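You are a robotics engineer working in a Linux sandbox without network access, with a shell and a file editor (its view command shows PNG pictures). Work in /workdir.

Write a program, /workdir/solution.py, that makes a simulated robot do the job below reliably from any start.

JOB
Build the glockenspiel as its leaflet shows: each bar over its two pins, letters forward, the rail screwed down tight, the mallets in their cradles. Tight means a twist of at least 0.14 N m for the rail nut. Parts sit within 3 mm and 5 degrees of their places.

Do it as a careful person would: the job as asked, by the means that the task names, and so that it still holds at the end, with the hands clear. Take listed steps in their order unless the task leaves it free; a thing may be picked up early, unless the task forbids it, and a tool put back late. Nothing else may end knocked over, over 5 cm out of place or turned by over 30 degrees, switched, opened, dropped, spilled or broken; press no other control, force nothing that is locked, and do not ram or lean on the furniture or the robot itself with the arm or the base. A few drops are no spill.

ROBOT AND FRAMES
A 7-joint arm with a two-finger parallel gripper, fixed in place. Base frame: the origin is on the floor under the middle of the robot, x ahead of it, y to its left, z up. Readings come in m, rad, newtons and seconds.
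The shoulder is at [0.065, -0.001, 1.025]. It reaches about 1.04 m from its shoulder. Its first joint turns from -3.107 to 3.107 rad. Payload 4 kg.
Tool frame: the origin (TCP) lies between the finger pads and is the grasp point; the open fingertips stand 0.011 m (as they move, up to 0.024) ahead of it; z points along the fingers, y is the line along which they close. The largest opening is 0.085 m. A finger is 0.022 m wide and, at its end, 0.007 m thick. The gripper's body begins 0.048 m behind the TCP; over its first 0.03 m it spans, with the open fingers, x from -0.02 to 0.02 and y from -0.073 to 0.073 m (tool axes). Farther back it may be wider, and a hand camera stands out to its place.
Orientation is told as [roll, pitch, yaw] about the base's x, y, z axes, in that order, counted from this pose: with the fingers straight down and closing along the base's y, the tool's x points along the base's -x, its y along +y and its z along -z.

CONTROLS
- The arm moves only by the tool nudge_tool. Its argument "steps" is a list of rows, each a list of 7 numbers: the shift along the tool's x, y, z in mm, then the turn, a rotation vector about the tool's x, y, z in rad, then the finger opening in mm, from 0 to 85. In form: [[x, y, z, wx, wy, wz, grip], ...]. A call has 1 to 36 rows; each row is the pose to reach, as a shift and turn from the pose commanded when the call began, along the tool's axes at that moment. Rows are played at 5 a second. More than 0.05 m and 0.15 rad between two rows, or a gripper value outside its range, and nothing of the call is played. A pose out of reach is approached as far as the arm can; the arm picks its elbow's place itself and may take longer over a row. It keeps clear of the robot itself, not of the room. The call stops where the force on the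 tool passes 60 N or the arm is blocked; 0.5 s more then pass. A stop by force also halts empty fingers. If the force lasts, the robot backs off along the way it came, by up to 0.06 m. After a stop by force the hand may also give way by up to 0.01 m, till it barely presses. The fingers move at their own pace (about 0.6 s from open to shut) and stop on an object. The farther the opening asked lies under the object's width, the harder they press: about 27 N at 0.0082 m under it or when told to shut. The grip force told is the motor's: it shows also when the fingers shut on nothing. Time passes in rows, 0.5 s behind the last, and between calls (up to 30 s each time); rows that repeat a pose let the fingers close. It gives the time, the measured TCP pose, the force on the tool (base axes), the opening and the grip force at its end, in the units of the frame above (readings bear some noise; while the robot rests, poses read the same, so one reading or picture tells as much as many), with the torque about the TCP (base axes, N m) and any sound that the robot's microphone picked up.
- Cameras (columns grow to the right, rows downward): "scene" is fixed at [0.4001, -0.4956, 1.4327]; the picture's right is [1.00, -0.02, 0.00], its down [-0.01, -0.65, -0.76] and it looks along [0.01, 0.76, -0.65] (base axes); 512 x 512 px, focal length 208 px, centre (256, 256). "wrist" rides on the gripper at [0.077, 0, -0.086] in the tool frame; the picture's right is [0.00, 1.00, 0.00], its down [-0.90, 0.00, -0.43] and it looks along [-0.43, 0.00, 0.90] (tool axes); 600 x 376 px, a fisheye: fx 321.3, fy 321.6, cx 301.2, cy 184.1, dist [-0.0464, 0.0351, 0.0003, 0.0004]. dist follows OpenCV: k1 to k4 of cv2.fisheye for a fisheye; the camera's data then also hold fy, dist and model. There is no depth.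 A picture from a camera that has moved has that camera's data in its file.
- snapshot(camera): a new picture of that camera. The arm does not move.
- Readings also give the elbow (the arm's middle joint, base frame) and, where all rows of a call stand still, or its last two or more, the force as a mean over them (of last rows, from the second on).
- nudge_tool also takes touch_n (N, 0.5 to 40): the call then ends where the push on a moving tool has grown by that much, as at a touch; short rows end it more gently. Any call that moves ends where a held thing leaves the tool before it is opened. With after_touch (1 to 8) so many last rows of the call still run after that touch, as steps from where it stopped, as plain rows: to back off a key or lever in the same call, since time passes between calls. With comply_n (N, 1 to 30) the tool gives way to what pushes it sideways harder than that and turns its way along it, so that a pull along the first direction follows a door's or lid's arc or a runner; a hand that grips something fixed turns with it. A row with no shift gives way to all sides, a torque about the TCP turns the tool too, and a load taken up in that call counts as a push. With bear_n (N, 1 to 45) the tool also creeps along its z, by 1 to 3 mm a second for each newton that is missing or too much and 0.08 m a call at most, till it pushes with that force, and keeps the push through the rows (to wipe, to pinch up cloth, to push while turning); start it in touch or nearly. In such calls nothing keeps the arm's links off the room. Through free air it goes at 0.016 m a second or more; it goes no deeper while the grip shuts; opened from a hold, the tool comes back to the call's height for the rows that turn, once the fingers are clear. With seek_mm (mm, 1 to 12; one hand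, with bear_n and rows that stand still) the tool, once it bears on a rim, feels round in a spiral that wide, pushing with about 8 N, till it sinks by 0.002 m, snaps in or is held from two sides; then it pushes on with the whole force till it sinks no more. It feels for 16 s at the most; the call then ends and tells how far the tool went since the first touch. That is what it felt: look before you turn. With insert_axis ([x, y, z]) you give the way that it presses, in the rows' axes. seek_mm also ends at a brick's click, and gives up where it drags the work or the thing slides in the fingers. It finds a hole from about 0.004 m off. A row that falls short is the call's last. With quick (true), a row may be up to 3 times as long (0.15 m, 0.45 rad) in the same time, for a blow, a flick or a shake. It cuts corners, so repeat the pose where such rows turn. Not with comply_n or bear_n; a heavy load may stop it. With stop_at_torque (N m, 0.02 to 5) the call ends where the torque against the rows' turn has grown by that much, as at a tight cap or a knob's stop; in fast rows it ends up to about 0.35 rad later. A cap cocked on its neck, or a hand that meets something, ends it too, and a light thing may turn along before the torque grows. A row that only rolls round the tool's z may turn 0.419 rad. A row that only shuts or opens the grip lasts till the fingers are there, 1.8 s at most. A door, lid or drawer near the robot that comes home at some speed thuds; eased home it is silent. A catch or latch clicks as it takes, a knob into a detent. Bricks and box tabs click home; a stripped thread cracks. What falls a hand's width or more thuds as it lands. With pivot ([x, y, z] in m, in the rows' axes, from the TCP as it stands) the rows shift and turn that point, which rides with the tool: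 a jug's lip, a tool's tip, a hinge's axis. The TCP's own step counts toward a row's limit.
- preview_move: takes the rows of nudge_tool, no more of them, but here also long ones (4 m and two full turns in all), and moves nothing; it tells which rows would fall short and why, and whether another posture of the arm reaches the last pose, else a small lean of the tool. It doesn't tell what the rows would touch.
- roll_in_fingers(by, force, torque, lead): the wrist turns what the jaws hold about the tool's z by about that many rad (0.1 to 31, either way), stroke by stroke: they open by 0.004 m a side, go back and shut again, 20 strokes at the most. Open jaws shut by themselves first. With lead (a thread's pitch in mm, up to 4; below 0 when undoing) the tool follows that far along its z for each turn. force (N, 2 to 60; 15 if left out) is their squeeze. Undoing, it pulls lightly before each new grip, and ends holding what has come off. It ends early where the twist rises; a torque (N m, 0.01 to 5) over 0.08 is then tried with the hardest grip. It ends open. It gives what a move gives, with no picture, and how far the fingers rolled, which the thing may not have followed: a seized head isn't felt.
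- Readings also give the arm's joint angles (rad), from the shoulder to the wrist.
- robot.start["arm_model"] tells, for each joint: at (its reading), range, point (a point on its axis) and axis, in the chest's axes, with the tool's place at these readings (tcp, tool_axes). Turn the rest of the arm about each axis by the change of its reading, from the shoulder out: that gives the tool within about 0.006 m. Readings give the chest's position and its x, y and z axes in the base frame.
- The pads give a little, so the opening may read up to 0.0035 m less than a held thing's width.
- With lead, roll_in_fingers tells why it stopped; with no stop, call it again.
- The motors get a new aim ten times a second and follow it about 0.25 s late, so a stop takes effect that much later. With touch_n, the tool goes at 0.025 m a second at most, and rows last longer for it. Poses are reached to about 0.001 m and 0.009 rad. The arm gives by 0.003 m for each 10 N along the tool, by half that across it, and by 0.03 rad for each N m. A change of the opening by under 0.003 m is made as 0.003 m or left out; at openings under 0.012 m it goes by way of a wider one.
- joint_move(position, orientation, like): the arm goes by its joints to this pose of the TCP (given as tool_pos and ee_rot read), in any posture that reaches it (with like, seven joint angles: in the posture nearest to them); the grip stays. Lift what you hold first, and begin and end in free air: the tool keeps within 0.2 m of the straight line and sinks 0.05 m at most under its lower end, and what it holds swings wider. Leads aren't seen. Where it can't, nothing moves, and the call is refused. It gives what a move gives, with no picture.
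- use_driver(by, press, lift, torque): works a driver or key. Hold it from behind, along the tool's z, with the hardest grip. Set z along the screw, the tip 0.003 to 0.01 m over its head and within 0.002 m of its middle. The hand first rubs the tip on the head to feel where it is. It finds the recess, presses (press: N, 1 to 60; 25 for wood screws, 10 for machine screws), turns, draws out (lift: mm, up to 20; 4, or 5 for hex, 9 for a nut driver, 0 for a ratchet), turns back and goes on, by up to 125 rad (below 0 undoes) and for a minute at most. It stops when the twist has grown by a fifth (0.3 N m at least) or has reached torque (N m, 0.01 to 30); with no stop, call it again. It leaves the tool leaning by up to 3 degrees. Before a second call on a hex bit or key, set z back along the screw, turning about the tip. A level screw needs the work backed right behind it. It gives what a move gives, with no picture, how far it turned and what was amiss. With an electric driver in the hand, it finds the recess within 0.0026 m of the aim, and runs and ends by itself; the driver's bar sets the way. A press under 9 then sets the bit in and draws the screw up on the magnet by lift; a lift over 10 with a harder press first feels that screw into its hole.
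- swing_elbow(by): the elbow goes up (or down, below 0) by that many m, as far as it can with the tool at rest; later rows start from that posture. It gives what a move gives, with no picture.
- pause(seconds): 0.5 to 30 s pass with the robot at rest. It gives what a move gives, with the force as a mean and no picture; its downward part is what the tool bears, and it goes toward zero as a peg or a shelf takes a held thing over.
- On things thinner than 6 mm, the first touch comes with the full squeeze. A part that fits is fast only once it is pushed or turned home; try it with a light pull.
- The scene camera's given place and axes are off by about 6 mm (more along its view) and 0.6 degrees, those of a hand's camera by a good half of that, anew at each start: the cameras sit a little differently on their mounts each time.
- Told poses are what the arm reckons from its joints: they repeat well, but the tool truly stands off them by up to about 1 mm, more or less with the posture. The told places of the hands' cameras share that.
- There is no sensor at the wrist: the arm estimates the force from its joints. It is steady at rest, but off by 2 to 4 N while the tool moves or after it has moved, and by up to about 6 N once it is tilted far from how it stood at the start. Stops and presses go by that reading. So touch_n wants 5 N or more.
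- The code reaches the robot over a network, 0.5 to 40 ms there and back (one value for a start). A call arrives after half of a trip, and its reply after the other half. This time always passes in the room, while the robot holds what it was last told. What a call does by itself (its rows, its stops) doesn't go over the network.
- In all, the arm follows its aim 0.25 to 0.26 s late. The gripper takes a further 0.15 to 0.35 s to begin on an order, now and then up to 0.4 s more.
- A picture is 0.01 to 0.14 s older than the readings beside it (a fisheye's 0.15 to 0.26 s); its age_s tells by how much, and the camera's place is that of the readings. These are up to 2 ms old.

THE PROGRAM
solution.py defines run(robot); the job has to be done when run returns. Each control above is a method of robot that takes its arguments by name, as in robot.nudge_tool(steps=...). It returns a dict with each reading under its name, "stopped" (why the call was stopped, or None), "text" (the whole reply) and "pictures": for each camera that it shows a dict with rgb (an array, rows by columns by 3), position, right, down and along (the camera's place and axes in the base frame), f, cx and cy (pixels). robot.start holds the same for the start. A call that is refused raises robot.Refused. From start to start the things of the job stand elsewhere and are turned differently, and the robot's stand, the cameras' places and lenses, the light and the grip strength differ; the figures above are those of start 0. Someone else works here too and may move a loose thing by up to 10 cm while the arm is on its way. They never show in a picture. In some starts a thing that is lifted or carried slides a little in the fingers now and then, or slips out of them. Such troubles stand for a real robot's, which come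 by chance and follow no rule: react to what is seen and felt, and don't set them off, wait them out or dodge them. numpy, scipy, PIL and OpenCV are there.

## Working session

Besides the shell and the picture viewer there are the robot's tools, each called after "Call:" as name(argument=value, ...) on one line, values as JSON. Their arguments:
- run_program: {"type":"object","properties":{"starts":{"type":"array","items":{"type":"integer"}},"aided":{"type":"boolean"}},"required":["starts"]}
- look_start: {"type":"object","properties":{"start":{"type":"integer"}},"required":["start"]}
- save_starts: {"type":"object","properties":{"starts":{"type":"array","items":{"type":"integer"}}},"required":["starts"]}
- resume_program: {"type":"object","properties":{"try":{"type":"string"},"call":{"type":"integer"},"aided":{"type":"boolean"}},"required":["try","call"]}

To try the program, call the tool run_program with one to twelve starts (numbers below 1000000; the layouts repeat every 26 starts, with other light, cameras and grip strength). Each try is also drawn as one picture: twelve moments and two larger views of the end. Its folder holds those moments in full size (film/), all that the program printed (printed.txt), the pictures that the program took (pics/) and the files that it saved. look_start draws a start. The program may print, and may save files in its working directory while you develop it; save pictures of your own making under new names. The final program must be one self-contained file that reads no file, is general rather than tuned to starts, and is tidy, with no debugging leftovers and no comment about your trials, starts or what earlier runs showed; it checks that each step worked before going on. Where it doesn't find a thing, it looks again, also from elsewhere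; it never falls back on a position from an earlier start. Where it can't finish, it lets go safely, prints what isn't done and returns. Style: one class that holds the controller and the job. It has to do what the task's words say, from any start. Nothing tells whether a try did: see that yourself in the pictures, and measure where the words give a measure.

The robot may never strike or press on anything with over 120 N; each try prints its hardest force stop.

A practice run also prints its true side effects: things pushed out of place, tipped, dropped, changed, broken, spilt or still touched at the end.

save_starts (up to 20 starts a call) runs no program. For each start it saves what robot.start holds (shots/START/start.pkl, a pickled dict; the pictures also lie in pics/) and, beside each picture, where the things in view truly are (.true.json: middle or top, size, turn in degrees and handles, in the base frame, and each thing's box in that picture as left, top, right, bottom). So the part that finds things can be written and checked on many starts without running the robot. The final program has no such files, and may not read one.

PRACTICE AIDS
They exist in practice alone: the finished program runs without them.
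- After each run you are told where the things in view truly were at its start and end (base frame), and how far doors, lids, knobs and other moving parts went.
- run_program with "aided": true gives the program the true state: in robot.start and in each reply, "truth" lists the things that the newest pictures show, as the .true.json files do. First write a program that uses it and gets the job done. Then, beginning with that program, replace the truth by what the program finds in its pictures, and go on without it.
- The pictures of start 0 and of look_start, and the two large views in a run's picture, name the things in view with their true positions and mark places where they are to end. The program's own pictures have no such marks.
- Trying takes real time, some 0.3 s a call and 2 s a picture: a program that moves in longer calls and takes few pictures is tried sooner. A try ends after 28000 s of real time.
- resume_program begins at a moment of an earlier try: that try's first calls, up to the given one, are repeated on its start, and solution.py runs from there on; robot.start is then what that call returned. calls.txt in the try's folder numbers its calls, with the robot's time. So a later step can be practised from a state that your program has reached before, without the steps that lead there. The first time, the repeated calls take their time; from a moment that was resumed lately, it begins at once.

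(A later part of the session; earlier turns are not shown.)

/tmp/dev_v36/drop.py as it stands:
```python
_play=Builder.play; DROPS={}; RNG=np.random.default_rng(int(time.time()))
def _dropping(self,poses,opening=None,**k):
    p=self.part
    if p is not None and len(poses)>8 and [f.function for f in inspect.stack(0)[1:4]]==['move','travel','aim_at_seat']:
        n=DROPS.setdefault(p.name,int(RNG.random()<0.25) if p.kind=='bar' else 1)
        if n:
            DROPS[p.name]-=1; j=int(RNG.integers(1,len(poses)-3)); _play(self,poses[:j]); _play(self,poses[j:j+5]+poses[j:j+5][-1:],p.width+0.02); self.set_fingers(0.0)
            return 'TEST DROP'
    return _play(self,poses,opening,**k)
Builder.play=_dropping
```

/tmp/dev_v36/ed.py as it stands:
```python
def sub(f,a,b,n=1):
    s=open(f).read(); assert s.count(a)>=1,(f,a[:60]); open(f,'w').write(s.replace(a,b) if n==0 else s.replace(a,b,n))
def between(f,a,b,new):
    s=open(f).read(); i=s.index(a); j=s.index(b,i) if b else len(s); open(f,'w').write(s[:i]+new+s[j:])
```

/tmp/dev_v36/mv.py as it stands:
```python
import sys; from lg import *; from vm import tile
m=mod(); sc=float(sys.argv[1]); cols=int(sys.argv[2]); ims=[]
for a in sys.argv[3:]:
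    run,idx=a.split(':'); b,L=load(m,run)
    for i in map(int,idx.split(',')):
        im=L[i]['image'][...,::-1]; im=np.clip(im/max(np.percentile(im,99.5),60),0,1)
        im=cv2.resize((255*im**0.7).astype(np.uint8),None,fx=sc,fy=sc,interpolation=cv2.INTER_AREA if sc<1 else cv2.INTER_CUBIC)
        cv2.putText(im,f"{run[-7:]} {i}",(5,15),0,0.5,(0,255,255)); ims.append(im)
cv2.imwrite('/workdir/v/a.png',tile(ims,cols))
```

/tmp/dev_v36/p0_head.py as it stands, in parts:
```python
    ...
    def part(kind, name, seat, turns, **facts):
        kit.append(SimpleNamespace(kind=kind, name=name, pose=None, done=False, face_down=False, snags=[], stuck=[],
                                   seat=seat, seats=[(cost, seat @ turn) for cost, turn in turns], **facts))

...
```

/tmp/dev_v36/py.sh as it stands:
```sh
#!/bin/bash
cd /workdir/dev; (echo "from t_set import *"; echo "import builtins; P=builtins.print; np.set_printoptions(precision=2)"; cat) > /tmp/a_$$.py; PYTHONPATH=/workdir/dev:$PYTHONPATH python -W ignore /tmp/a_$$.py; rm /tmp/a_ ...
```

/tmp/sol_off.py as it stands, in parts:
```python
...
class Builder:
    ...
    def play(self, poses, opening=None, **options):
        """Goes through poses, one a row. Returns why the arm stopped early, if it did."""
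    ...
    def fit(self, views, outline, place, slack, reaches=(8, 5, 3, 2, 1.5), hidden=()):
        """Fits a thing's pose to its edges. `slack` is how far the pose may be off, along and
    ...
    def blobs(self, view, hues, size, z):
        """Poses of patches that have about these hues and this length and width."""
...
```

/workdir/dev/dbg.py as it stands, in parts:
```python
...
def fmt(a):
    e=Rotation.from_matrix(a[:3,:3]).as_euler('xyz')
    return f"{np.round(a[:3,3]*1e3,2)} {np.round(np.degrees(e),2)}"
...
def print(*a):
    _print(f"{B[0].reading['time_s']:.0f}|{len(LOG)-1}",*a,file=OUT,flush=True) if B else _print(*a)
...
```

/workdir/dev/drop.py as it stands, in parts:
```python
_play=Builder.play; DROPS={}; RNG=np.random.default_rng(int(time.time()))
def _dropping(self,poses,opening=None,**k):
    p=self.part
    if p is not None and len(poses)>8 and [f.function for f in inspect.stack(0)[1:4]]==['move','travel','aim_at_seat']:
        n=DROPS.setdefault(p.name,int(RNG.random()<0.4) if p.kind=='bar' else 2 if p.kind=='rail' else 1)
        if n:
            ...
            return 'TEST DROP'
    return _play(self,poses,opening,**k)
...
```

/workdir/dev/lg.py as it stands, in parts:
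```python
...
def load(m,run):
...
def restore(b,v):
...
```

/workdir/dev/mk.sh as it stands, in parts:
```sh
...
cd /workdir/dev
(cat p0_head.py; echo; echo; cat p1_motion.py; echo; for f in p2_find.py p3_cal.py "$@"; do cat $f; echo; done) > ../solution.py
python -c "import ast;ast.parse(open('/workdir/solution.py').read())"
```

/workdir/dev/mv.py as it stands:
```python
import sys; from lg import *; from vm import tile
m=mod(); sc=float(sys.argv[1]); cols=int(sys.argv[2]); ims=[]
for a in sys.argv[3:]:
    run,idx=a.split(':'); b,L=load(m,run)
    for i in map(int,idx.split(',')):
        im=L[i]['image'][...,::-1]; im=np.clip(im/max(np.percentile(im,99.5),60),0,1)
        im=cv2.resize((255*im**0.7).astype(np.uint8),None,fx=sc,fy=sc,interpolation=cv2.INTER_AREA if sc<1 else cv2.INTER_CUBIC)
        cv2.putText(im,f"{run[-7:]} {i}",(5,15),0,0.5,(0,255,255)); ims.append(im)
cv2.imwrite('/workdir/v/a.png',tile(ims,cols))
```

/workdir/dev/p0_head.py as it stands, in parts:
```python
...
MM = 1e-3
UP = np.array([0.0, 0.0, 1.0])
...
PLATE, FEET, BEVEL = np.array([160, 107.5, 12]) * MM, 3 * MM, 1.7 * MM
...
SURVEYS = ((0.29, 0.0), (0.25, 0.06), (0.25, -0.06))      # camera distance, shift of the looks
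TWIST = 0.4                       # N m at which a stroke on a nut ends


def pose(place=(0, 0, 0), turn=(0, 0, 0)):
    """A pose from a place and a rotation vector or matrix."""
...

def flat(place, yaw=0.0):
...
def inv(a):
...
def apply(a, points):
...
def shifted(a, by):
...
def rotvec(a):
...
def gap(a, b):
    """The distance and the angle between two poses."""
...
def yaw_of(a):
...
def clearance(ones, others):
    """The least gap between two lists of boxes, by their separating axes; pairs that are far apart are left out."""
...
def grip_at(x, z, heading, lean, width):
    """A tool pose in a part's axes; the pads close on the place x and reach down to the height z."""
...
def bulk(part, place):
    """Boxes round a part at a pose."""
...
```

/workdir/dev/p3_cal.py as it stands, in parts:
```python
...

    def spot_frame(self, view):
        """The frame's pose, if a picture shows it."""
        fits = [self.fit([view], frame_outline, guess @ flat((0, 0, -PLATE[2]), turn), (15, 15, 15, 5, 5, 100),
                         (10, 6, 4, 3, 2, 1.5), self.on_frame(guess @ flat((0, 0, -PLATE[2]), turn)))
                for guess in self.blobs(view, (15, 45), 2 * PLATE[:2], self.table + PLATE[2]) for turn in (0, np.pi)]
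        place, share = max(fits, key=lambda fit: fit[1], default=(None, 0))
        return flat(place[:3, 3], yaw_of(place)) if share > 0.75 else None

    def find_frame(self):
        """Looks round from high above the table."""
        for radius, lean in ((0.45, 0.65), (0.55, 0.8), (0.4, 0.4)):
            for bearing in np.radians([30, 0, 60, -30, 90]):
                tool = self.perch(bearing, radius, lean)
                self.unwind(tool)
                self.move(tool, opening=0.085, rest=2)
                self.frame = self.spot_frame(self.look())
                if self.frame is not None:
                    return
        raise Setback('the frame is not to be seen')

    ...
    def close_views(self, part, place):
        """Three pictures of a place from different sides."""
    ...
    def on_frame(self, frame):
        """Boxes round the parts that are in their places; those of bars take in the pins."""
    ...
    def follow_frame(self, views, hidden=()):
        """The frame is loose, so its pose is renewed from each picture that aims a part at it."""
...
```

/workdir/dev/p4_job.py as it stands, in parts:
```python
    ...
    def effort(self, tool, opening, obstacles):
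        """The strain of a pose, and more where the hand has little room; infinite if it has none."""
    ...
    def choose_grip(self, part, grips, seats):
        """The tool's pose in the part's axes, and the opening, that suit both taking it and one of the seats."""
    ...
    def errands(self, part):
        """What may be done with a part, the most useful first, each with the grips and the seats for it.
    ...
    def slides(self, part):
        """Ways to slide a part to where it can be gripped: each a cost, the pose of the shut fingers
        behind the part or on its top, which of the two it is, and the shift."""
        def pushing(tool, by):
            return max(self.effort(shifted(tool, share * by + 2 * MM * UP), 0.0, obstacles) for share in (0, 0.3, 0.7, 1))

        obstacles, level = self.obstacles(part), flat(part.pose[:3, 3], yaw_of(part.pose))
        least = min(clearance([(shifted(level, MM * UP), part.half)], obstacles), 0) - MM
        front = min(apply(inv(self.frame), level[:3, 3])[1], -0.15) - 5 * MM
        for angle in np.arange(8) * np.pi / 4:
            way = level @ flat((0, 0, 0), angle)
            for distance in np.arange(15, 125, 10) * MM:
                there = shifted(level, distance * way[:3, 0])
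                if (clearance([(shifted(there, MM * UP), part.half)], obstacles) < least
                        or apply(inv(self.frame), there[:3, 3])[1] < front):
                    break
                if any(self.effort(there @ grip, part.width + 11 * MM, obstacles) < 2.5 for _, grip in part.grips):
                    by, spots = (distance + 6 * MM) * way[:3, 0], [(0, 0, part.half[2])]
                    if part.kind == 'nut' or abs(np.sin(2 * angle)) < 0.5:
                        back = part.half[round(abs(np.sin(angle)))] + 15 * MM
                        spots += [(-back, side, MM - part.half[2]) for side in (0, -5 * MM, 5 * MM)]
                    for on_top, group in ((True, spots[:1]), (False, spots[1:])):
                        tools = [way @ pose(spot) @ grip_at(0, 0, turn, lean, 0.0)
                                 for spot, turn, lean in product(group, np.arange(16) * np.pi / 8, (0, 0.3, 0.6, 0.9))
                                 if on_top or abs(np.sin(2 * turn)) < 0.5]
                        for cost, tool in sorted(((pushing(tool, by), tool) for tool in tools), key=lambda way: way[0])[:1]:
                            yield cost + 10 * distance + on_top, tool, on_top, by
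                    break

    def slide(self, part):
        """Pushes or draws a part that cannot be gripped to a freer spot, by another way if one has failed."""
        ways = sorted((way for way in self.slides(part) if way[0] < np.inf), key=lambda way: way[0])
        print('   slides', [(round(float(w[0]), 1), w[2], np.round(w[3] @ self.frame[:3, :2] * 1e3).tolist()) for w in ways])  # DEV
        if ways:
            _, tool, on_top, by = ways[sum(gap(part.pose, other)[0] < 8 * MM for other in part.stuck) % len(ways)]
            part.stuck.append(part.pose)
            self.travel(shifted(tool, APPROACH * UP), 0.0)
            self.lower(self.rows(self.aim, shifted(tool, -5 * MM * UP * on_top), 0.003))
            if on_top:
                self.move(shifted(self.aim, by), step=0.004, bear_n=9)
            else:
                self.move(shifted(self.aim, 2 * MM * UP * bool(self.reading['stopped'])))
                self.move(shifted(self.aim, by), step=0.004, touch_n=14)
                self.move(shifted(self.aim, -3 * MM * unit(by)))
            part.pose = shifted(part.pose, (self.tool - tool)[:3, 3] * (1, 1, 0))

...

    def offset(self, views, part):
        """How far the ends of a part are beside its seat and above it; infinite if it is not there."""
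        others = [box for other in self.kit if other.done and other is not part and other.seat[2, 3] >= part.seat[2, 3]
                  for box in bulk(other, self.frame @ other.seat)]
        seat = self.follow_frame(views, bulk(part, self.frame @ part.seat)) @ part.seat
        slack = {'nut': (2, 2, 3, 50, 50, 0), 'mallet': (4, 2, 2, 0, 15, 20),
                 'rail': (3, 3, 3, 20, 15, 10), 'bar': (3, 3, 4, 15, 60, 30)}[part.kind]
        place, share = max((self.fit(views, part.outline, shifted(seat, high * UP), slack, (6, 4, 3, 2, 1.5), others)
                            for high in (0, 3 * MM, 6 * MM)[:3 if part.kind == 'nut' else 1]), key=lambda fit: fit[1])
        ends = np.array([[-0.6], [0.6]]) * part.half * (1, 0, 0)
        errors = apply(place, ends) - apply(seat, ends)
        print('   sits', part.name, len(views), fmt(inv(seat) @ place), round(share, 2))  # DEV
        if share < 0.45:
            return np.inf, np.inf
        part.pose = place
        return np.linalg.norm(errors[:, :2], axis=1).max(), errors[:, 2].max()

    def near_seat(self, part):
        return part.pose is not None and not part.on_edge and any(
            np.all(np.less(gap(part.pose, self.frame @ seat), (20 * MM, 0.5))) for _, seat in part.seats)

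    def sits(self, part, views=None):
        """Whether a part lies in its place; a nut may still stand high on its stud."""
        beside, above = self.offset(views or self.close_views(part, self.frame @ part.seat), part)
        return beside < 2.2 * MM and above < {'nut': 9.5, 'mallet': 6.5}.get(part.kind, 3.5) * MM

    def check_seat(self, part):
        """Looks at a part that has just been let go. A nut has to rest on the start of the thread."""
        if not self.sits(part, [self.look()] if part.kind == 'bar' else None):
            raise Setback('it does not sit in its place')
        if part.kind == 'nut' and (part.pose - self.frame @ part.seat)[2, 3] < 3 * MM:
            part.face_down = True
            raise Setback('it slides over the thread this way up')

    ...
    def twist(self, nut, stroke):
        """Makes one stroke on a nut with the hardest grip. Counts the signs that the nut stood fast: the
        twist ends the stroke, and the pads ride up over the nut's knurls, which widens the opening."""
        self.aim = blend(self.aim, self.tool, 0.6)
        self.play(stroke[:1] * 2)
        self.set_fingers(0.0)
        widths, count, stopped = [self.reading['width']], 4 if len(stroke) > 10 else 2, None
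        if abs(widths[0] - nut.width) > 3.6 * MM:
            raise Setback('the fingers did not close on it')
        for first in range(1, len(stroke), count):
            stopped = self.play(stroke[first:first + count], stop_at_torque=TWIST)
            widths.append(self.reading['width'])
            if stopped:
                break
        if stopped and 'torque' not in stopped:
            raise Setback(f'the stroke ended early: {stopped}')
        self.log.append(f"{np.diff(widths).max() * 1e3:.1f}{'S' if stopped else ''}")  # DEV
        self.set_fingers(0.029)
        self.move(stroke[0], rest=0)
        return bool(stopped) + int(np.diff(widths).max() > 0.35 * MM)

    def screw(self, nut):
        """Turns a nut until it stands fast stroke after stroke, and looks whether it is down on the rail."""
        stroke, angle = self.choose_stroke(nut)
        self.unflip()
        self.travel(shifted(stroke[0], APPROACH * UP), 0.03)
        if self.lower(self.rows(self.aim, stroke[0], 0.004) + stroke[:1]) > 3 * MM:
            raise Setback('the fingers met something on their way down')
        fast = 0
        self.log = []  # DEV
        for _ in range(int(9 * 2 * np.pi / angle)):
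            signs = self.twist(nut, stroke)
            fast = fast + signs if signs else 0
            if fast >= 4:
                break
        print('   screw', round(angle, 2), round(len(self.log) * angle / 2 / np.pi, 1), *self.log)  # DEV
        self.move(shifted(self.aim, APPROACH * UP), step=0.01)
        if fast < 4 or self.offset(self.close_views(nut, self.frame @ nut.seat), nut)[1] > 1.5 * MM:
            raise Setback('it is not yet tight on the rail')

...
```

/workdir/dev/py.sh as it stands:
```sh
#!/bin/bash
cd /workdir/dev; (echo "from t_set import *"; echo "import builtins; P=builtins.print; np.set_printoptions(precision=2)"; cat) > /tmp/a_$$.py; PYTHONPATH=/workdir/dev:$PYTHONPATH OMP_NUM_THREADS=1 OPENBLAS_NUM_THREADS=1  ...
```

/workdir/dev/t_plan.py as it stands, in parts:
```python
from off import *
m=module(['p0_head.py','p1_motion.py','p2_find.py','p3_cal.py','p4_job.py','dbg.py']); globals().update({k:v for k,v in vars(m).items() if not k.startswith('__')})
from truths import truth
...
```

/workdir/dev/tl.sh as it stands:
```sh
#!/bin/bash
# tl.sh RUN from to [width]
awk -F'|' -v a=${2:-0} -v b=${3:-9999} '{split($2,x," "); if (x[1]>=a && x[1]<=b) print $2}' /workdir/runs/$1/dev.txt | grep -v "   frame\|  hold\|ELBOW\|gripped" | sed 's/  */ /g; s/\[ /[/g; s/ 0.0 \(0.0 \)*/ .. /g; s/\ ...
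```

```bash
cd /workdir/dev; cat > t_plays.py <<'E'
from t_set import *
import builtins; P=builtins.print; np.set_printoptions(precision=1)
run,t0,t1=sys.argv[1],float(sys.argv[2]),float(sys.argv[3])
L=pickle.load(open(f'/workdir/runs/{run}/log.pkl','rb'))
for p in pickle.load(open(f'/workdir/runs/{run}/plays.pkl','rb')):
    if t0<=p['t']<=t1:
        F=L[min(p['view']+1,len(L)-1)]['frame']; R=F[:3,:3]; t=inv(F)@p['tool']
        P(f"{p['t']:.0f}",np.round(t[:3,3]*1e3).astype(int),f"{np.degrees(yaw_of(t)):.0f}",'err',(p['tool']-p['goal'])[:3,3]@R*1e3,np.round(rotvec(p['tool']@inv(p['goal']))@R*1e3).astype(int),'F',np.round(np.array(p['F'])@R).astype(int),'Tz',round(p['T'][2],2),'w',round(p['w']*1e3,1),(p['why'] or '')[15:45])
E
python t_plays.py 053_start50 1562 1590; python t_plays.py 053_start50 1080 1095
```

```text
1563 [147  64  79] 61 err [ 2.2  0.1 -1. ] [ 4  0 -7] F [4 1 0] Tz 0.15 w 20.4 
1564 [146  65  79] 32 err [ 3.2 -0.8 -0.8] [ 3 -1 -6] F [ 4 -1  1] Tz -0.07 w 20.4 
1566 [143  66  79] 33 err [-0.1  0.5 -0.4] [ 3 -1  3] F [0 0 1] Tz 0.02 w 29.6 
1569 [148  65  79] 118 err [-0.1  0.4 -0.8] [ 3 -1 -4] F [1 0 2] Tz 0.16 w 29.6 
1570 [148  65  80] 119 err [-0.2  0.4  0.6] [2 0 5] F [2 0 2] Tz 0.21 w 29.6 
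1571 [147  64  80] 119 err [-0.7  0.1  0.7] [2 1 5] F [ 1 -1  2] Tz 0.31 w 20.8 
1572 [147  64  80] 90 err [0.9 0.6 0.5] [6 2 8] F [0 3 0] Tz -0.11 w 20.8 
1574 [147  65  80] 80 err [2.6 0.3 0.4] [ 10   0 321] F [2 1 2] Tz 0.34 w 20.8 3: the torque grew by the amou
1575 [147  65  80] 80 err [ 0.1 -0.1  0. ] [0 0 0] F [1 0 2] Tz 0.09 w 29.6 
1577 [147  64  80] 119 err [-0.3 -0.6  0.6] [ 1 -4 -3] F [0 0 2] Tz -0.01 w 29.6 
1578 [147  64  80] 119 err [-0.3  0.1 -0.1] [-2  1  2] F [ 1 -1  2] Tz 0.06 w 29.6 
1579 [147  64  80] 119 err [-0.6 -0.1  0.1] [-3  0  6] F [ 0 -1  2] Tz 0.22 w 21.6 
1580 [148  65  80] 90 err [2.2 1.2 0. ] [ 9 -2  3] F [2 4 3] Tz 0.05 w 20.4 
1583 [152  65  82] 61 err [7.5 1.  2.1] [ 9 -7 -3] F [7 5 2] Tz -0.05 w 15.6 
1585 [153  67  84] 61 err [0.9 1.5 2.1] [ 4 -3 -3] F [1 1 2] Tz -0.15 w 24.8 
1588 [145  65 108] 61 err [-7.  -0.7 -2.4] [-7 10  5] F [2 0 1] Tz -0.02 w 24.8 
1590 [  0 -38 231] 90 err [-0.5  0.6  0.3] [-4 -3 -1] F [1 0 2] Tz 0.03 w 85.3 
1081 [-147   65   80] 85 err [-0.5  1.5  0. ] [6 4 5] F [-1  4  2] Tz 0.24 w 21.2 
1082 [-144   66   80] 56 err [3.8 1.3 0.1] [ 0  0 -6] F [4 1 1] Tz 0.3 w 20.0 
1083 [-148   65   79] 56 err [-0.3  0.3 -0.8] [ 0  0 -6] F [1 0 2] Tz 0.18 w 29.6 
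1086 [-145   64   79] 142 err [-1.7 -0.8 -0.3] [ 4 10  4] F [-1 -2  4] Tz -0.05 w 30.0 
1087 [-145   64   79] 142 err [-1.5 -0.8 -0.3] [ 0  3 -2] F [-2 -3  2] Tz -0.03 w 30.0 
1089 [-146   64   79] 142 err [-3.3 -1.5 -0.3] [-5  0 -5] F [-3 -3  2] Tz 0.02 w 20.4 
1090 [-146   66   80] 114 err [-1.5  2.1  0.1] [4 2 3] F [-4  3  1] Tz -0.1 w 21.2 
1092 [-143   68   83] 87 err [3.3 3.8 3.2] [ 7  0 38] F [-1  1  2] Tz -0.05 w 0.0 4: the held thing left the too
1093 [-142   67  109] 87 err [ 0.7 -0.7 -0.5] [ 0  0 -1] F [0 1 1] Tz -0.13 w 0.0 3: the held thing left the too
```

```bash
cd /workdir/dev; ./py.sh <<'E'
for run in ('053_start50','052_start60'):
    L=pickle.load(open(f'/workdir/runs/{run}/log.pkl','rb')); F=None
    for i,v in enumerate(L[8:],8):
        if F is not None and gap(F,v['frame'])[0]>0.0025: P(run,i,v['t'],v['tags'][:4],fmt(inv(F)@v['frame']))
        F=v['frame']
E
./tl.sh 053_start50 84 100 150; python t_plays.py 053_start50 490 510
```

```text
053_start50 142 1097.8 ['look_at', 'close_views', 'sits', 'install'] [ 1.81 -7.95  0.  ] [0.   0.   1.98]
053_start50 179 1592.0 ['look_at', 'close_views', 'sits', 'install'] [-1.92 -6.39  0.  ] [ 0.    0.   -2.38]
053_start50 246 2016.4 ['look_at', 'close_views', 'examine', 'locate'] [ 3.61 -1.82  0.  ] [0.   0.   0.79]
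052_start60 108 1107.1 ['look_at', 'close_views', 'screw', 'install'] [-4.29 -3.11  0.  ] [ 0.    0.   -1.08]
86 rail examined [19 -68 34] [25 -0.69 179] [0.07 0.85 0.87] 
89 rail examined [19 -67 34] [33 -0.27 180 ] [0.96] 
89 slides [(0.2, False, [-0.0, -21]), (0.2, False, [0.0, 21]), (0.2, False, [21, -0.0]), (0.2, False, [-21, 0.0]), (1.2, True, [-15, 15]), (1.2, True,
89 LAG [0.0095 0.0161] [0.64 1.02 -0.09 1.04 0.09 1.07 0.01]
89 SHORT [0.0095 0.0161] [0.64 1.02 -0.09 1.04 0.09 1.07 0.01] 0.638 []
89 The rail: there was no room for the fingers.
89 LAG [0.0088 0.0132] [0.64 0.98 -0.1 1. 0.09 1.16 0.01]
89 SHORT [0.009 0.0132] [0.64 0.98 -0.1 1. 0.09 1.16 0.01] 0.648 []
93 rail examined [19 -77 36] [-0.09 -0.07 -179] [0.82] 
94 rail seen put [19 -77 36] [-0.09 -0.08 -179] 0.98 tool [-58 -77 91 ] [179 -8.82 -179] 0.031000000000000003
94 The rail: TEST DROP.
98 rail examined [1.09 68 45] [-4.66 -0.36 -179] [0.52 0.79 0.84] 
492 [  20 -107  139] 90 err [-0.1 -0.4  0.5] [-4  2  4] F [1 1 1] Tz 0.06 w 84.8 
496 [  20 -107  139] 90 err [-0.  -0.3  0.1] [-2  1  3] F [1 1 1] Tz 0.05 w 0.0 
498 [ 15 -44  88] 90 err [0.2 0.2 0.1] [4 0 2] F [1 0 2] Tz 0.12 w 0.0 
501 [ 15 -44  56] 90 err [ 0.5 -0.  -0.2] [4 0 2] F [ 1 -1  3] Tz 0.1 w 0.0 
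501 [ 15 -44  56] 90 err [ 0.5 -0.  -0.2] [4 2 2] F [ 1 -1  3] Tz 0.1 w 0.0 
505 [ 14 -61  64] 90 err [-0.1  4.3  8.5] [16  0  2] F [ 1  4 11] Tz -0.07 w 0.0 
506 [ 14 -59  64] 90 err [ 0.1 -0.9 -0.6] [-2  0  0] F [ 0  4 10] Tz -0.04 w 0.0 
509 [ 14 -61 102] 90 err [ 0.  -3.7 -8.2] [-13   2   0] F [0 0 1] Tz -0.12 w 0.0 
```

```bash
cd /workdir/dev; cat > t_strokes.py <<'E'
from t_set import *
import builtins; P=builtins.print
for run in sorted(glob.glob('/workdir/runs/'+sys.argv[1])):
    PL=pickle.load(open(run+'/plays.pkl','rb')); out=[]; last=None; S=[]
    for a,p in zip(PL,PL[1:]):
        if 'stop_at_torque' in p['k']:
            if 'stop_at_torque' not in a['k']: S.append([a['view'],[a['w']],[],''])
            S[-1][1].append(p['w']); S[-1][2].append(np.linalg.norm((p['tool']-p['goal'])[:3,3])*(not p['why'])); S[-1][3]='S' if p['why'] and 'torque' in p['why'] else 'X' if p['why'] else ''
    for view in sorted({s[0] for s in S}):
        G=[s for s in S if s[0]==view]; w=np.array([s[1][0] for s in G[1:-5]] or [0])*1e3
        calm=[max(np.abs(np.diff(s[1])))*1e3 for s in G[:-6]] or [0]
        P(os.path.basename(run)[4:],len(G),f'w{w.min():.1f}-{w.max():.1f} d',np.round(np.sort(calm)[-2:],1),'S',sum(s[3]=='S' for s in G[:-6]),'|',' ; '.join(' '.join(f'{x*1e3:.1f}' for x in s[1])+s[3] for s in G[-5:]).replace('20.','.'))
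E
python t_strokes.py '053_*'
```

```text
start50 27 w20.4-21.6 d [0.4 0.4] S 0 | .4 .4 .4 .4 ; .4 .4 .4 .4 ; .4 .4 .8S ; .4 22.0 21.2 .0 ; .4 21.2 0.0X
start50 4 w0.0-0.0 d [0] S 0 | .8 .4S ; .8 .8S ; .8 .4S ; .8 22.0 21.2 21.6 .8
start50 26 w20.4-21.2 d [0.4 0.8] S 0 | .8 .4 .4 .4 ; .8 .4 .4 .4 ; .8 .4 .4 .4 ; .8 .8 .8S ; 21.6 .4 15.6X
start50 2 w0.0-0.0 d [0] S 0 | 21.2 21.6 .4S ; .8 21.6 .4S
start53 20 w20.5-22.0 d [0.2 0.2] S 0 | 22.0 22.0 22.0 22.0 22.0 22.0 ; 21.3 21.3 21.3 21.3 .5 .5 ; 21.3 21.3 22.0 .5 22.0 .8 ; 21.3 21.5 22.0 .5 22.0 .8 ; .8 21.5 .8S
start53 25 w20.5-22.0 d [0.3 0.8] S 0 | 21.3 21.3 21.3 21.3 21.3 ; .8 .5S ; 22.0 .5 21.5 21.5 22.0 ; 21.5 .5 22.0 21.5 22.0 ; 21.5 .5 .8S
start60 25 w20.7-21.8 d [0.8 0.8] S 0 | 21.8 21.8 21.8 21.8 21.8 ; 21.1 21.1S ; 21.1 21.8 .3 21.5 .3 ; 21.5 21.5 .3 21.5 .3 ; 21.5 .7S
start65 21 w20.5-22.1 d [0.6 0.6] S 0 | 21.1 21.1 .5 .5 .5 .5 ; 21.1 21.1 22.1 .5 22.1 21.1 ; .5 22.1 21.5 21.1 22.1 21.1 ; .5 22.1 21.1 21.1 22.1 21.5 ; .5 22.1 21.1 21.1 22.1 21.5
start65 21 w20.5-22.1 d [0.4 0.6] S 0 | 21.1 21.1 21.1 21.1 .8 .5 ; 21.5 21.5 21.1 21.5 .8 21.1 ; 22.1 .5 21.5 21.5 .8 21.1 ; 22.1 .5 21.5 21.5 .8 21.1 ; 22.1 .5 22.1 21.5 .8 21.1
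start67 21 w20.4-22.1 d [0.8 0.8] S 0 | 21.2 21.2 21.2 .8 .8 .4 ; 21.6 21.6 22.1 .8 21.6 .4 ; 21.2 21.2 22.1 .8 21.6 .4 ; 21.2 21.2 22.1 .4 21.6 .4 ; 21.2 21.2 22.1 .4 21.6 .4
start67 27 w20.4-20.8 d [0.4 0.4] S 0 | .4 .4 .4 .4 .4 ; .4 .4 .4 .4 .4 ; .4 21.2S ; 21.6 21.6 .8 22.1 21.6 ; 22.1 21.6 .8 22.1 21.6
```

```bash
cd /workdir/dev; ./tl.sh 053_start60 148 175 160 | head -24; python mv.py 0.8 2 053_start60:159,160 053_start66:257,258 >/dev/null
```

```text
150 sits left nut 3 [-0.21 -0.34 -0.61] [-1.46 2.56 0 ] 0.83
153 right nut examined [418 -34 6. ] [0. 0. 49] [0.97] 
154 right nut seen put [418 -34 6. ] [0. 0 49] 1.0 tool [415 -38 61] [-179 -30 52 ] 0.035
154 The right nut: TEST DROP.
157 right nut examined [405 -24 11 ] [0 0. 169] [0. 0.93 0.93] EDGE
160 right nut examined [406 -24 11 ] [0 0 169] [0.97] EDGE
160 slides [(1.0, False, [23, -34]), (1.3, False, [-6.0, -30]), (1.9, True, [-6.0, -30]), (2.0, True, [23, -34]), (2.1, True, [-42, -29]), (2.5, True, [-89, 17]
160 The right nut: there was no room for the fingers.
164 right nut examined [424 -52 7.92] [0.17 -0.96 124] [0.17 0.97 0.97] EDGE
164 slides []
164 The right nut: there was no room for the fingers.
168 right nut examined [424 -53 11 ] [0 0. 125] [0.97] EDGE
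168 slides []
168 The right nut: there was no room for the fingers.
172 right nut examined [423 -52 11 ] [0 0. 125] [0.97] EDGE
172 slides []
172 The right nut: there was no room for the fingers.
```

View /workdir/v/a.png

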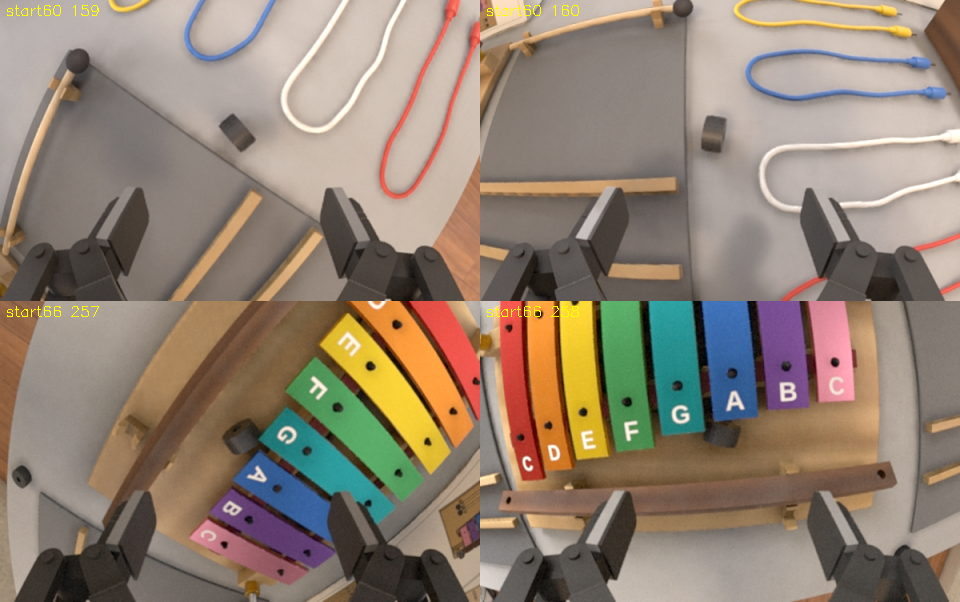

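```bash
cd /workdir/dev; python - <<'E'
from ed import *
between('p3_cal.py','    def spot_frame(self, view):','    def find_frame','''    def spot_frame(self, view):
        """The frame's pose, if a picture shows it. Once found, it is known which way round it stands."""
        plates = self.blobs(view, (15, 45), 2 * PLATE[:2], self.table + PLATE[2])
        guesses = [plate @ flat(-PLATE * UP, turn) for plate, turn in product(plates, (0, np.pi))]
        fits = [self.fit([view], frame_outline, guess, (15, 15, 15, 5, 5, 100), (10, 6, 4, 3, 2, 1.5), self.on_frame(guess))
                for guess in guesses if self.frame is None or gap(guess, self.frame)[1] < 1]
        place, share = max(fits, key=lambda fit: fit[1], default=(None, 0))
        return flat(place[:3, 3], yaw_of(place)) if share > 0.75 else None

''')
sub('p3_cal.py','''        """Looks round from high above the table."""
''','''        """Looks round from high above the table."""
        self.frame = None
''')
between('p4_job.py','    def offset(self, views, part):','    def near_seat','''    def offset(self, views, part):
        """The pose of a part at its seat, and how far its ends are beside and above that; infinite if it is not there."""
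        others = [box for other in self.kit if other.done and other is not part and other.seat[2, 3] >= part.seat[2, 3]
                  for box in bulk(other, self.frame @ other.seat)]
        seat = self.follow_frame(views, bulk(part, self.frame @ part.seat)) @ part.seat
        slack = {'nut': (2, 2, 3, 50, 50, 0), 'mallet': (4, 2, 2, 0, 15, 20),
                 'rail': (3, 3, 3, 20, 15, 10), 'bar': (3, 3, 4, 15, 60, 30)}[part.kind]
        place, share = max((self.fit(views, part.outline, shifted(seat, high * UP), slack, (6, 4, 3, 2, 1.5), others)
                            for high in (0, 3 * MM, 6 * MM)[:3 if part.kind == 'nut' else 1]), key=lambda fit: fit[1])
        ends = np.array([[-0.6], [0.6]]) * part.half * (1, 0, 0)
        errors = apply(place, ends) - apply(seat, ends)
        print('   sits', part.name, len(views), fmt(inv(seat) @ place), round(share, 2))  # DEV
        if share < (0.68 if part.kind == 'rail' else 0.45) or errors[:, 2].min() < -5 * MM:
            return place, np.inf, np.inf
        return place, np.linalg.norm(errors[:, :2], axis=1).max(), errors[:, 2].max()

''')
between('p4_job.py','''        beside, above = self.offset(views or''','    def check_seat','''        place, *errors = self.offset(views or self.close_views(part, self.frame @ part.seat), part)
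        seated = np.all(errors < np.array({'nut': (3, 9.5), 'mallet': (2.2, 6.5)}.get(part.kind, (3, 3.5))) * MM)
        if seated:
            part.pose = place
        return seated

''')
sub('p4_job.py','nut.seat), nut)[1] > 1.5 * MM','nut.seat), nut)[2] > 1.5 * MM')
sub('p4_job.py','''        """Makes one stroke on a nut with the hardest grip. Counts the signs that the nut stood fast: the
        twist ends the stroke, and the pads ride up over the nut's knurls, which widens the opening."""''',
'''        """Makes one stroke on a nut with the hardest grip, until the pads slip. Returns None if the nut ran freely,
        else how many signs say that it stood fast: the twist ended the stroke, and the pads rode up its knurls."""''')
sub('p4_job.py','''        widths, count, stopped = [self.reading['width']], 4 if len(stroke) > 10 else 2, None
        if abs(widths[0] - nut.width) > 3.6 * MM:''','''        count, stopped, widened = 4 if len(stroke) > 10 else 2, None, 0
        if abs(self.reading['width'] - nut.width) > 3.6 * MM:''')
sub('p4_job.py','''            stopped = self.play(stroke[first:first + count], stop_at_torque=TWIST)
            widths.append(self.reading['width'])
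            if stopped:
                break
''','''            width = self.reading['width']
            stopped = self.play(stroke[first:first + count], stop_at_torque=TWIST)
            widened = self.reading['width'] - width
            if stopped or not -2 * KNURL < widened < KNURL:
                break
''')
sub('p4_job.py','''f"{np.diff(widths).max() * 1e3:.1f}{'S' if stopped else ''}"''','''f"{widened * 1e3:.1f}{'S' if stopped else ''}"''')
sub('p4_job.py','''        return bool(stopped) + int(np.diff(widths).max() > 0.35 * MM)''','''        return bool(stopped) + (widened >= KNURL) if stopped or abs(widened) >= KNURL else None''')
sub('p4_job.py','''            fast = fast + signs if signs else 0''','''            fast = 0 if signs is None else fast + signs''')
sub('p4_job.py','range(int(9 * 2 * np.pi / angle))','range(int(11 * 2 * np.pi / angle))')
sub('p0_head.py','''TWIST = 0.4                       # N m at which a stroke on a nut ends
''','''TWIST = 0.4                       # N m at which a stroke on a nut ends
KNURL = 0.35 * MM                 # the least that the fingers part when their pads slip round a nut
''')
between('p4_job.py','        for angle in np.arange(8) * np.pi / 4:\n            way = level','    def slide(self, part)','''        for angle in np.arange(8) * np.pi / 4:
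            way, square = level @ flat((0, 0, 0), angle), abs(np.sin(2 * angle)) < 0.5
            depth = part.half[round(abs(np.sin(angle)))]
            topples = part.on_edge and square and depth == part.half.min()
            for distance in np.arange(15, 125, 10) * MM:
                there = shifted(level, distance * way[:3, 0])
                if (clearance([(shifted(there, MM * UP), part.half)], obstacles) < least
                        or apply(inv(self.frame), there[:3, 3])[1] < front):
                    break
                if topples or any(self.effort(there @ grip, part.width + 11 * MM, obstacles) < 2.5 for _, grip in part.grips):
                    by, high = (distance + 6 * MM) * way[:3, 0], part.half[2] - 6 * MM if topples else MM - part.half[2]
                    spots = [(0, 0, part.half[2])]
                    if part.kind == 'nut' or square:
                        spots += [(-depth - 15 * MM, side, high) for side in (0, -5 * MM, 5 * MM)]
                    for on_top, group in ((True, spots[:1]), (False, spots[1:])):
                        tools = [way @ pose(spot) @ grip_at(0, 0, turn, lean, 0.0)
                                 for spot, turn, lean in product(group, np.arange(16) * np.pi / 8, (0, 0.3, 0.6, 0.9))
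                                 if on_top or abs(np.sin(2 * turn)) < 0.5]
                        for cost, tool in sorted(((pushing(tool, by), tool) for tool in tools), key=lambda way: way[0])[:1]:
                            yield cost + 10 * distance + on_top, tool, on_top, by
                    break

''')
E
./mk.sh p4_job.py dbg.py; ./py.sh <<'E'
def show(b,p):
    for errand,grips,seats in b.errands(p):
        way=b.choose_grip(p,grips,seats)
        if way: P('   ',errand.__name__,fmt(inv(b.frame)@p.pose@way[0]),way[1]); break
    else: P('    none',[(round(float(w[0]),1),w[2],np.round(w[3]@b.frame[:3,:2]*1e3).tolist()) for w in b.slides(p)])
b,L=load(m,'053_start60'); restore(b,L[168]); p=b.kit[10]; vars(p).update(p.forms[1]); P(fmt(inv(b.frame)@p.pose)); show(b,p)
b,L=load(m,'053_start66'); restore(b,L[262]); p=b.kit[9]; vars(p).update(p.forms[1]); b.frame=b.frame@flat((0,0,0),np.pi); P(fmt(inv(b.frame)@p.pose)); show(b,p)
i=[k for k,v in enumerate(L) if 'check_frame' in v['tags']]; P(i)
for k in i:
    restore(b,L[k])
    if k<240: f=b.spot_frame(L[k]); P(k,None if f is None else fmt(inv(b.frame)@f))
E
```

```text
[424.08 -52.52   7.92] [  0.17  -0.96 124.87]
    none [(1.8, True, [-12.0, 17.0]), (0.8, False, [-12.0, 17.0]), (1.8, True, [12.0, -17.0]), (0.8, False, [12.0, -17.0])]
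[ 38.07 -31.59  23.  ] [-0.   -0.   70.77]
    none [(inf, True, [7.0, 20.0]), (inf, False, [7.0, 20.0]), (1.9, True, [-37.0, -18.0]), (inf, False, [-37.0, -18.0]), (1.7, True, [-7.0, -20.0]), (inf, False, [-7.0, -20.0]), (1.7, True, [9.0, -19.0]), (inf, False, [9.0, -19.0]), (2.0, True, [48.0, -17.0]), (inf, False, [48.0, -17.0])]
[30, 41, 46, 51, 56, 61, 66, 74, 79, 111, 116, 121, 154, 165, 176, 187, 198, 209, 220, 236, 259, 263, 267, 271, 275, 279, 283, 287, 291, 295, 299, 303, 307, 311, 315, 319, 323, 327, 331, 335, 339, 343, 347]
30 [-1.46 -0.75 -1.  ] [ 0.   0.  -0.1]
41 [ 0.17  0.18 -0.42] [0.   0.   0.01]
46 [-0.02 -0.29 -0.47] [0.   0.   0.05]
51 [ 0.12  0.2  -0.33] [ 0.    0.   -0.05]
56 [-0.09 -0.01 -0.69] [ 0.    0.   -0.05]
61 [-0.02  0.36 -0.13] [0.   0.   0.08]
66 [ 0.22 -0.51 -0.42] [ 0.    0.   -0.07]
74 [-0.1   0.66 -0.57] [ 0.    0.   -0.04]
79 [ 0.07 -0.41 -0.47] [0.   0.   0.05]
111 [-0.07  0.13 -0.21] [0. 0. 0.]
116 [-0.1  -0.3  -0.47] [0.   0.   0.07]
121 [ 0.06 -0.03 -0.54] [ 0.    0.   -0.05]
154 [-0.12  0.21 -0.09] [0.   0.   0.08]
165 [-0.02  0.1  -0.27] [0.   0.   0.03]
176 [ 0.13 -0.02 -0.42] [0.   0.   0.03]
187 [-0.33  0.13  0.05] [ 0.    0.   -0.01]
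198 [ 0.64  0.24 -0.23] [0.   0.   0.22]
209 [-0.49 -0.03 -0.52] [0.   0.   0.05]
220 [-2.23  5.26 -0.39] [ 0.    0.   -1.67]
236 None
```

```bash
cd /workdir/dev; ./tl.sh 053_start50 196 256 190 | grep -v "LAG\|SHORT\|no room" | cut -c1-150; python mv.py 0.8 2 053_start50:204,232 >/dev/null
```

```text
197 sits rear mallet 3 [0.79 -0.02 1.03] [0. 0.58 0.02] 0.91
198 front mallet seen put [-299 25 19 ] [0 0 3.8] 0.91 tool [-259 22 68 ] [-162 0. 4.12] 0.02
198 The front mallet: TEST DROP.
201 front mallet examined [-34 -79 20] [0 -0.99 -1.52] [0.07 0.93 0.93] 
204 front mallet examined [-34 -79 18] [0. -1.59 -1.44] [0.87] 
204 slides [(3.6, True, [-15, -14])]
208 front mallet examined [-27 -85 2.69] [0. -8.13 -2.77] [0.42 0.05 0.05] 
214 front mallet examined [-34 -79 18] [0 -1.74 -1.37] [0.87] 
214 slides [(3.6, True, [-15, -14])]
218 front mallet examined [-34 -79 18] [0 -1.51 -1.44] [0.06 0.89 0.89] 
218 slides [(3.6, True, [-15, -14])]
222 front mallet examined [-35 -86 5.98] [0. -10 -2.96] [0.35 0.05 0.06] 
228 front mallet examined [-34 -79 18] [0. -1.48 -1.58] [0.85] 
228 slides [(3.6, True, [-15, -14])]
232 front mallet examined [-34 -80 19] [0. -1.43 -2.52] [0.88] 
232 slides [(1.8, True, [-1.0, -21]), (1.8, True, [14, -15]), (1.8, True, [-15, -14])]
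236 front mallet examined [-35 -80 19] [0. -1.48 -2.5 ] [0.43 0.88 0.88] 
236 slides [(1.8, True, [-15, -14]), (1.8, True, [14, -15]), (1.8, True, [-1.0, -21])]
240 front mallet examined [-34 -80 17] [0. -1.31 -2.52] [0.26 0.84 0.84] 
240 slides [(1.5, True, [-1.0, -21]), (1.5, True, [14, -15]), (1.5, True, [-15, -14])]
244 front mallet examined [-35 -82 19] [0. -1.43 -5.01] [0.22 0.95 0.95] 
244 slides [(1.4, True, [-16, -13]), (1.4, True, [-2.0, -21]), (1.4, True, [13, -16]), (2.7, True, [101, -9.0])]
248 front mallet examined [-34 -91 25 ] [0. 2.11 -0.61] [0.08 0.89 0.89] 
251 front mallet examined [-33 -91 24] [0 2.04 -0.64] [0.87] 
252 front mallet seen put [-34 -91 24] [0 2.04 -0.75] 0.92 tool [6.74 -91 73 ] [-179 2.06 -0.39] 0.015
254 sink 0.2 [0.14 0.13 1.41] [0.16 0.26 0.1 ] 
```

View /workdir/v/a.png

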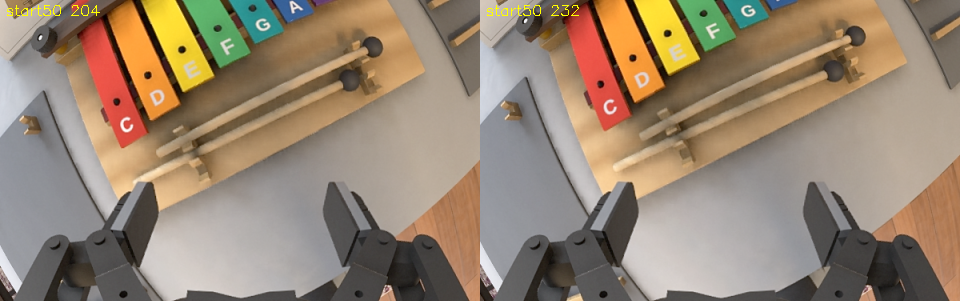

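```bash
cd /workdir/dev; ./mk.sh p4_job.py dbg.py drop.py
```

```text
(no output)
```

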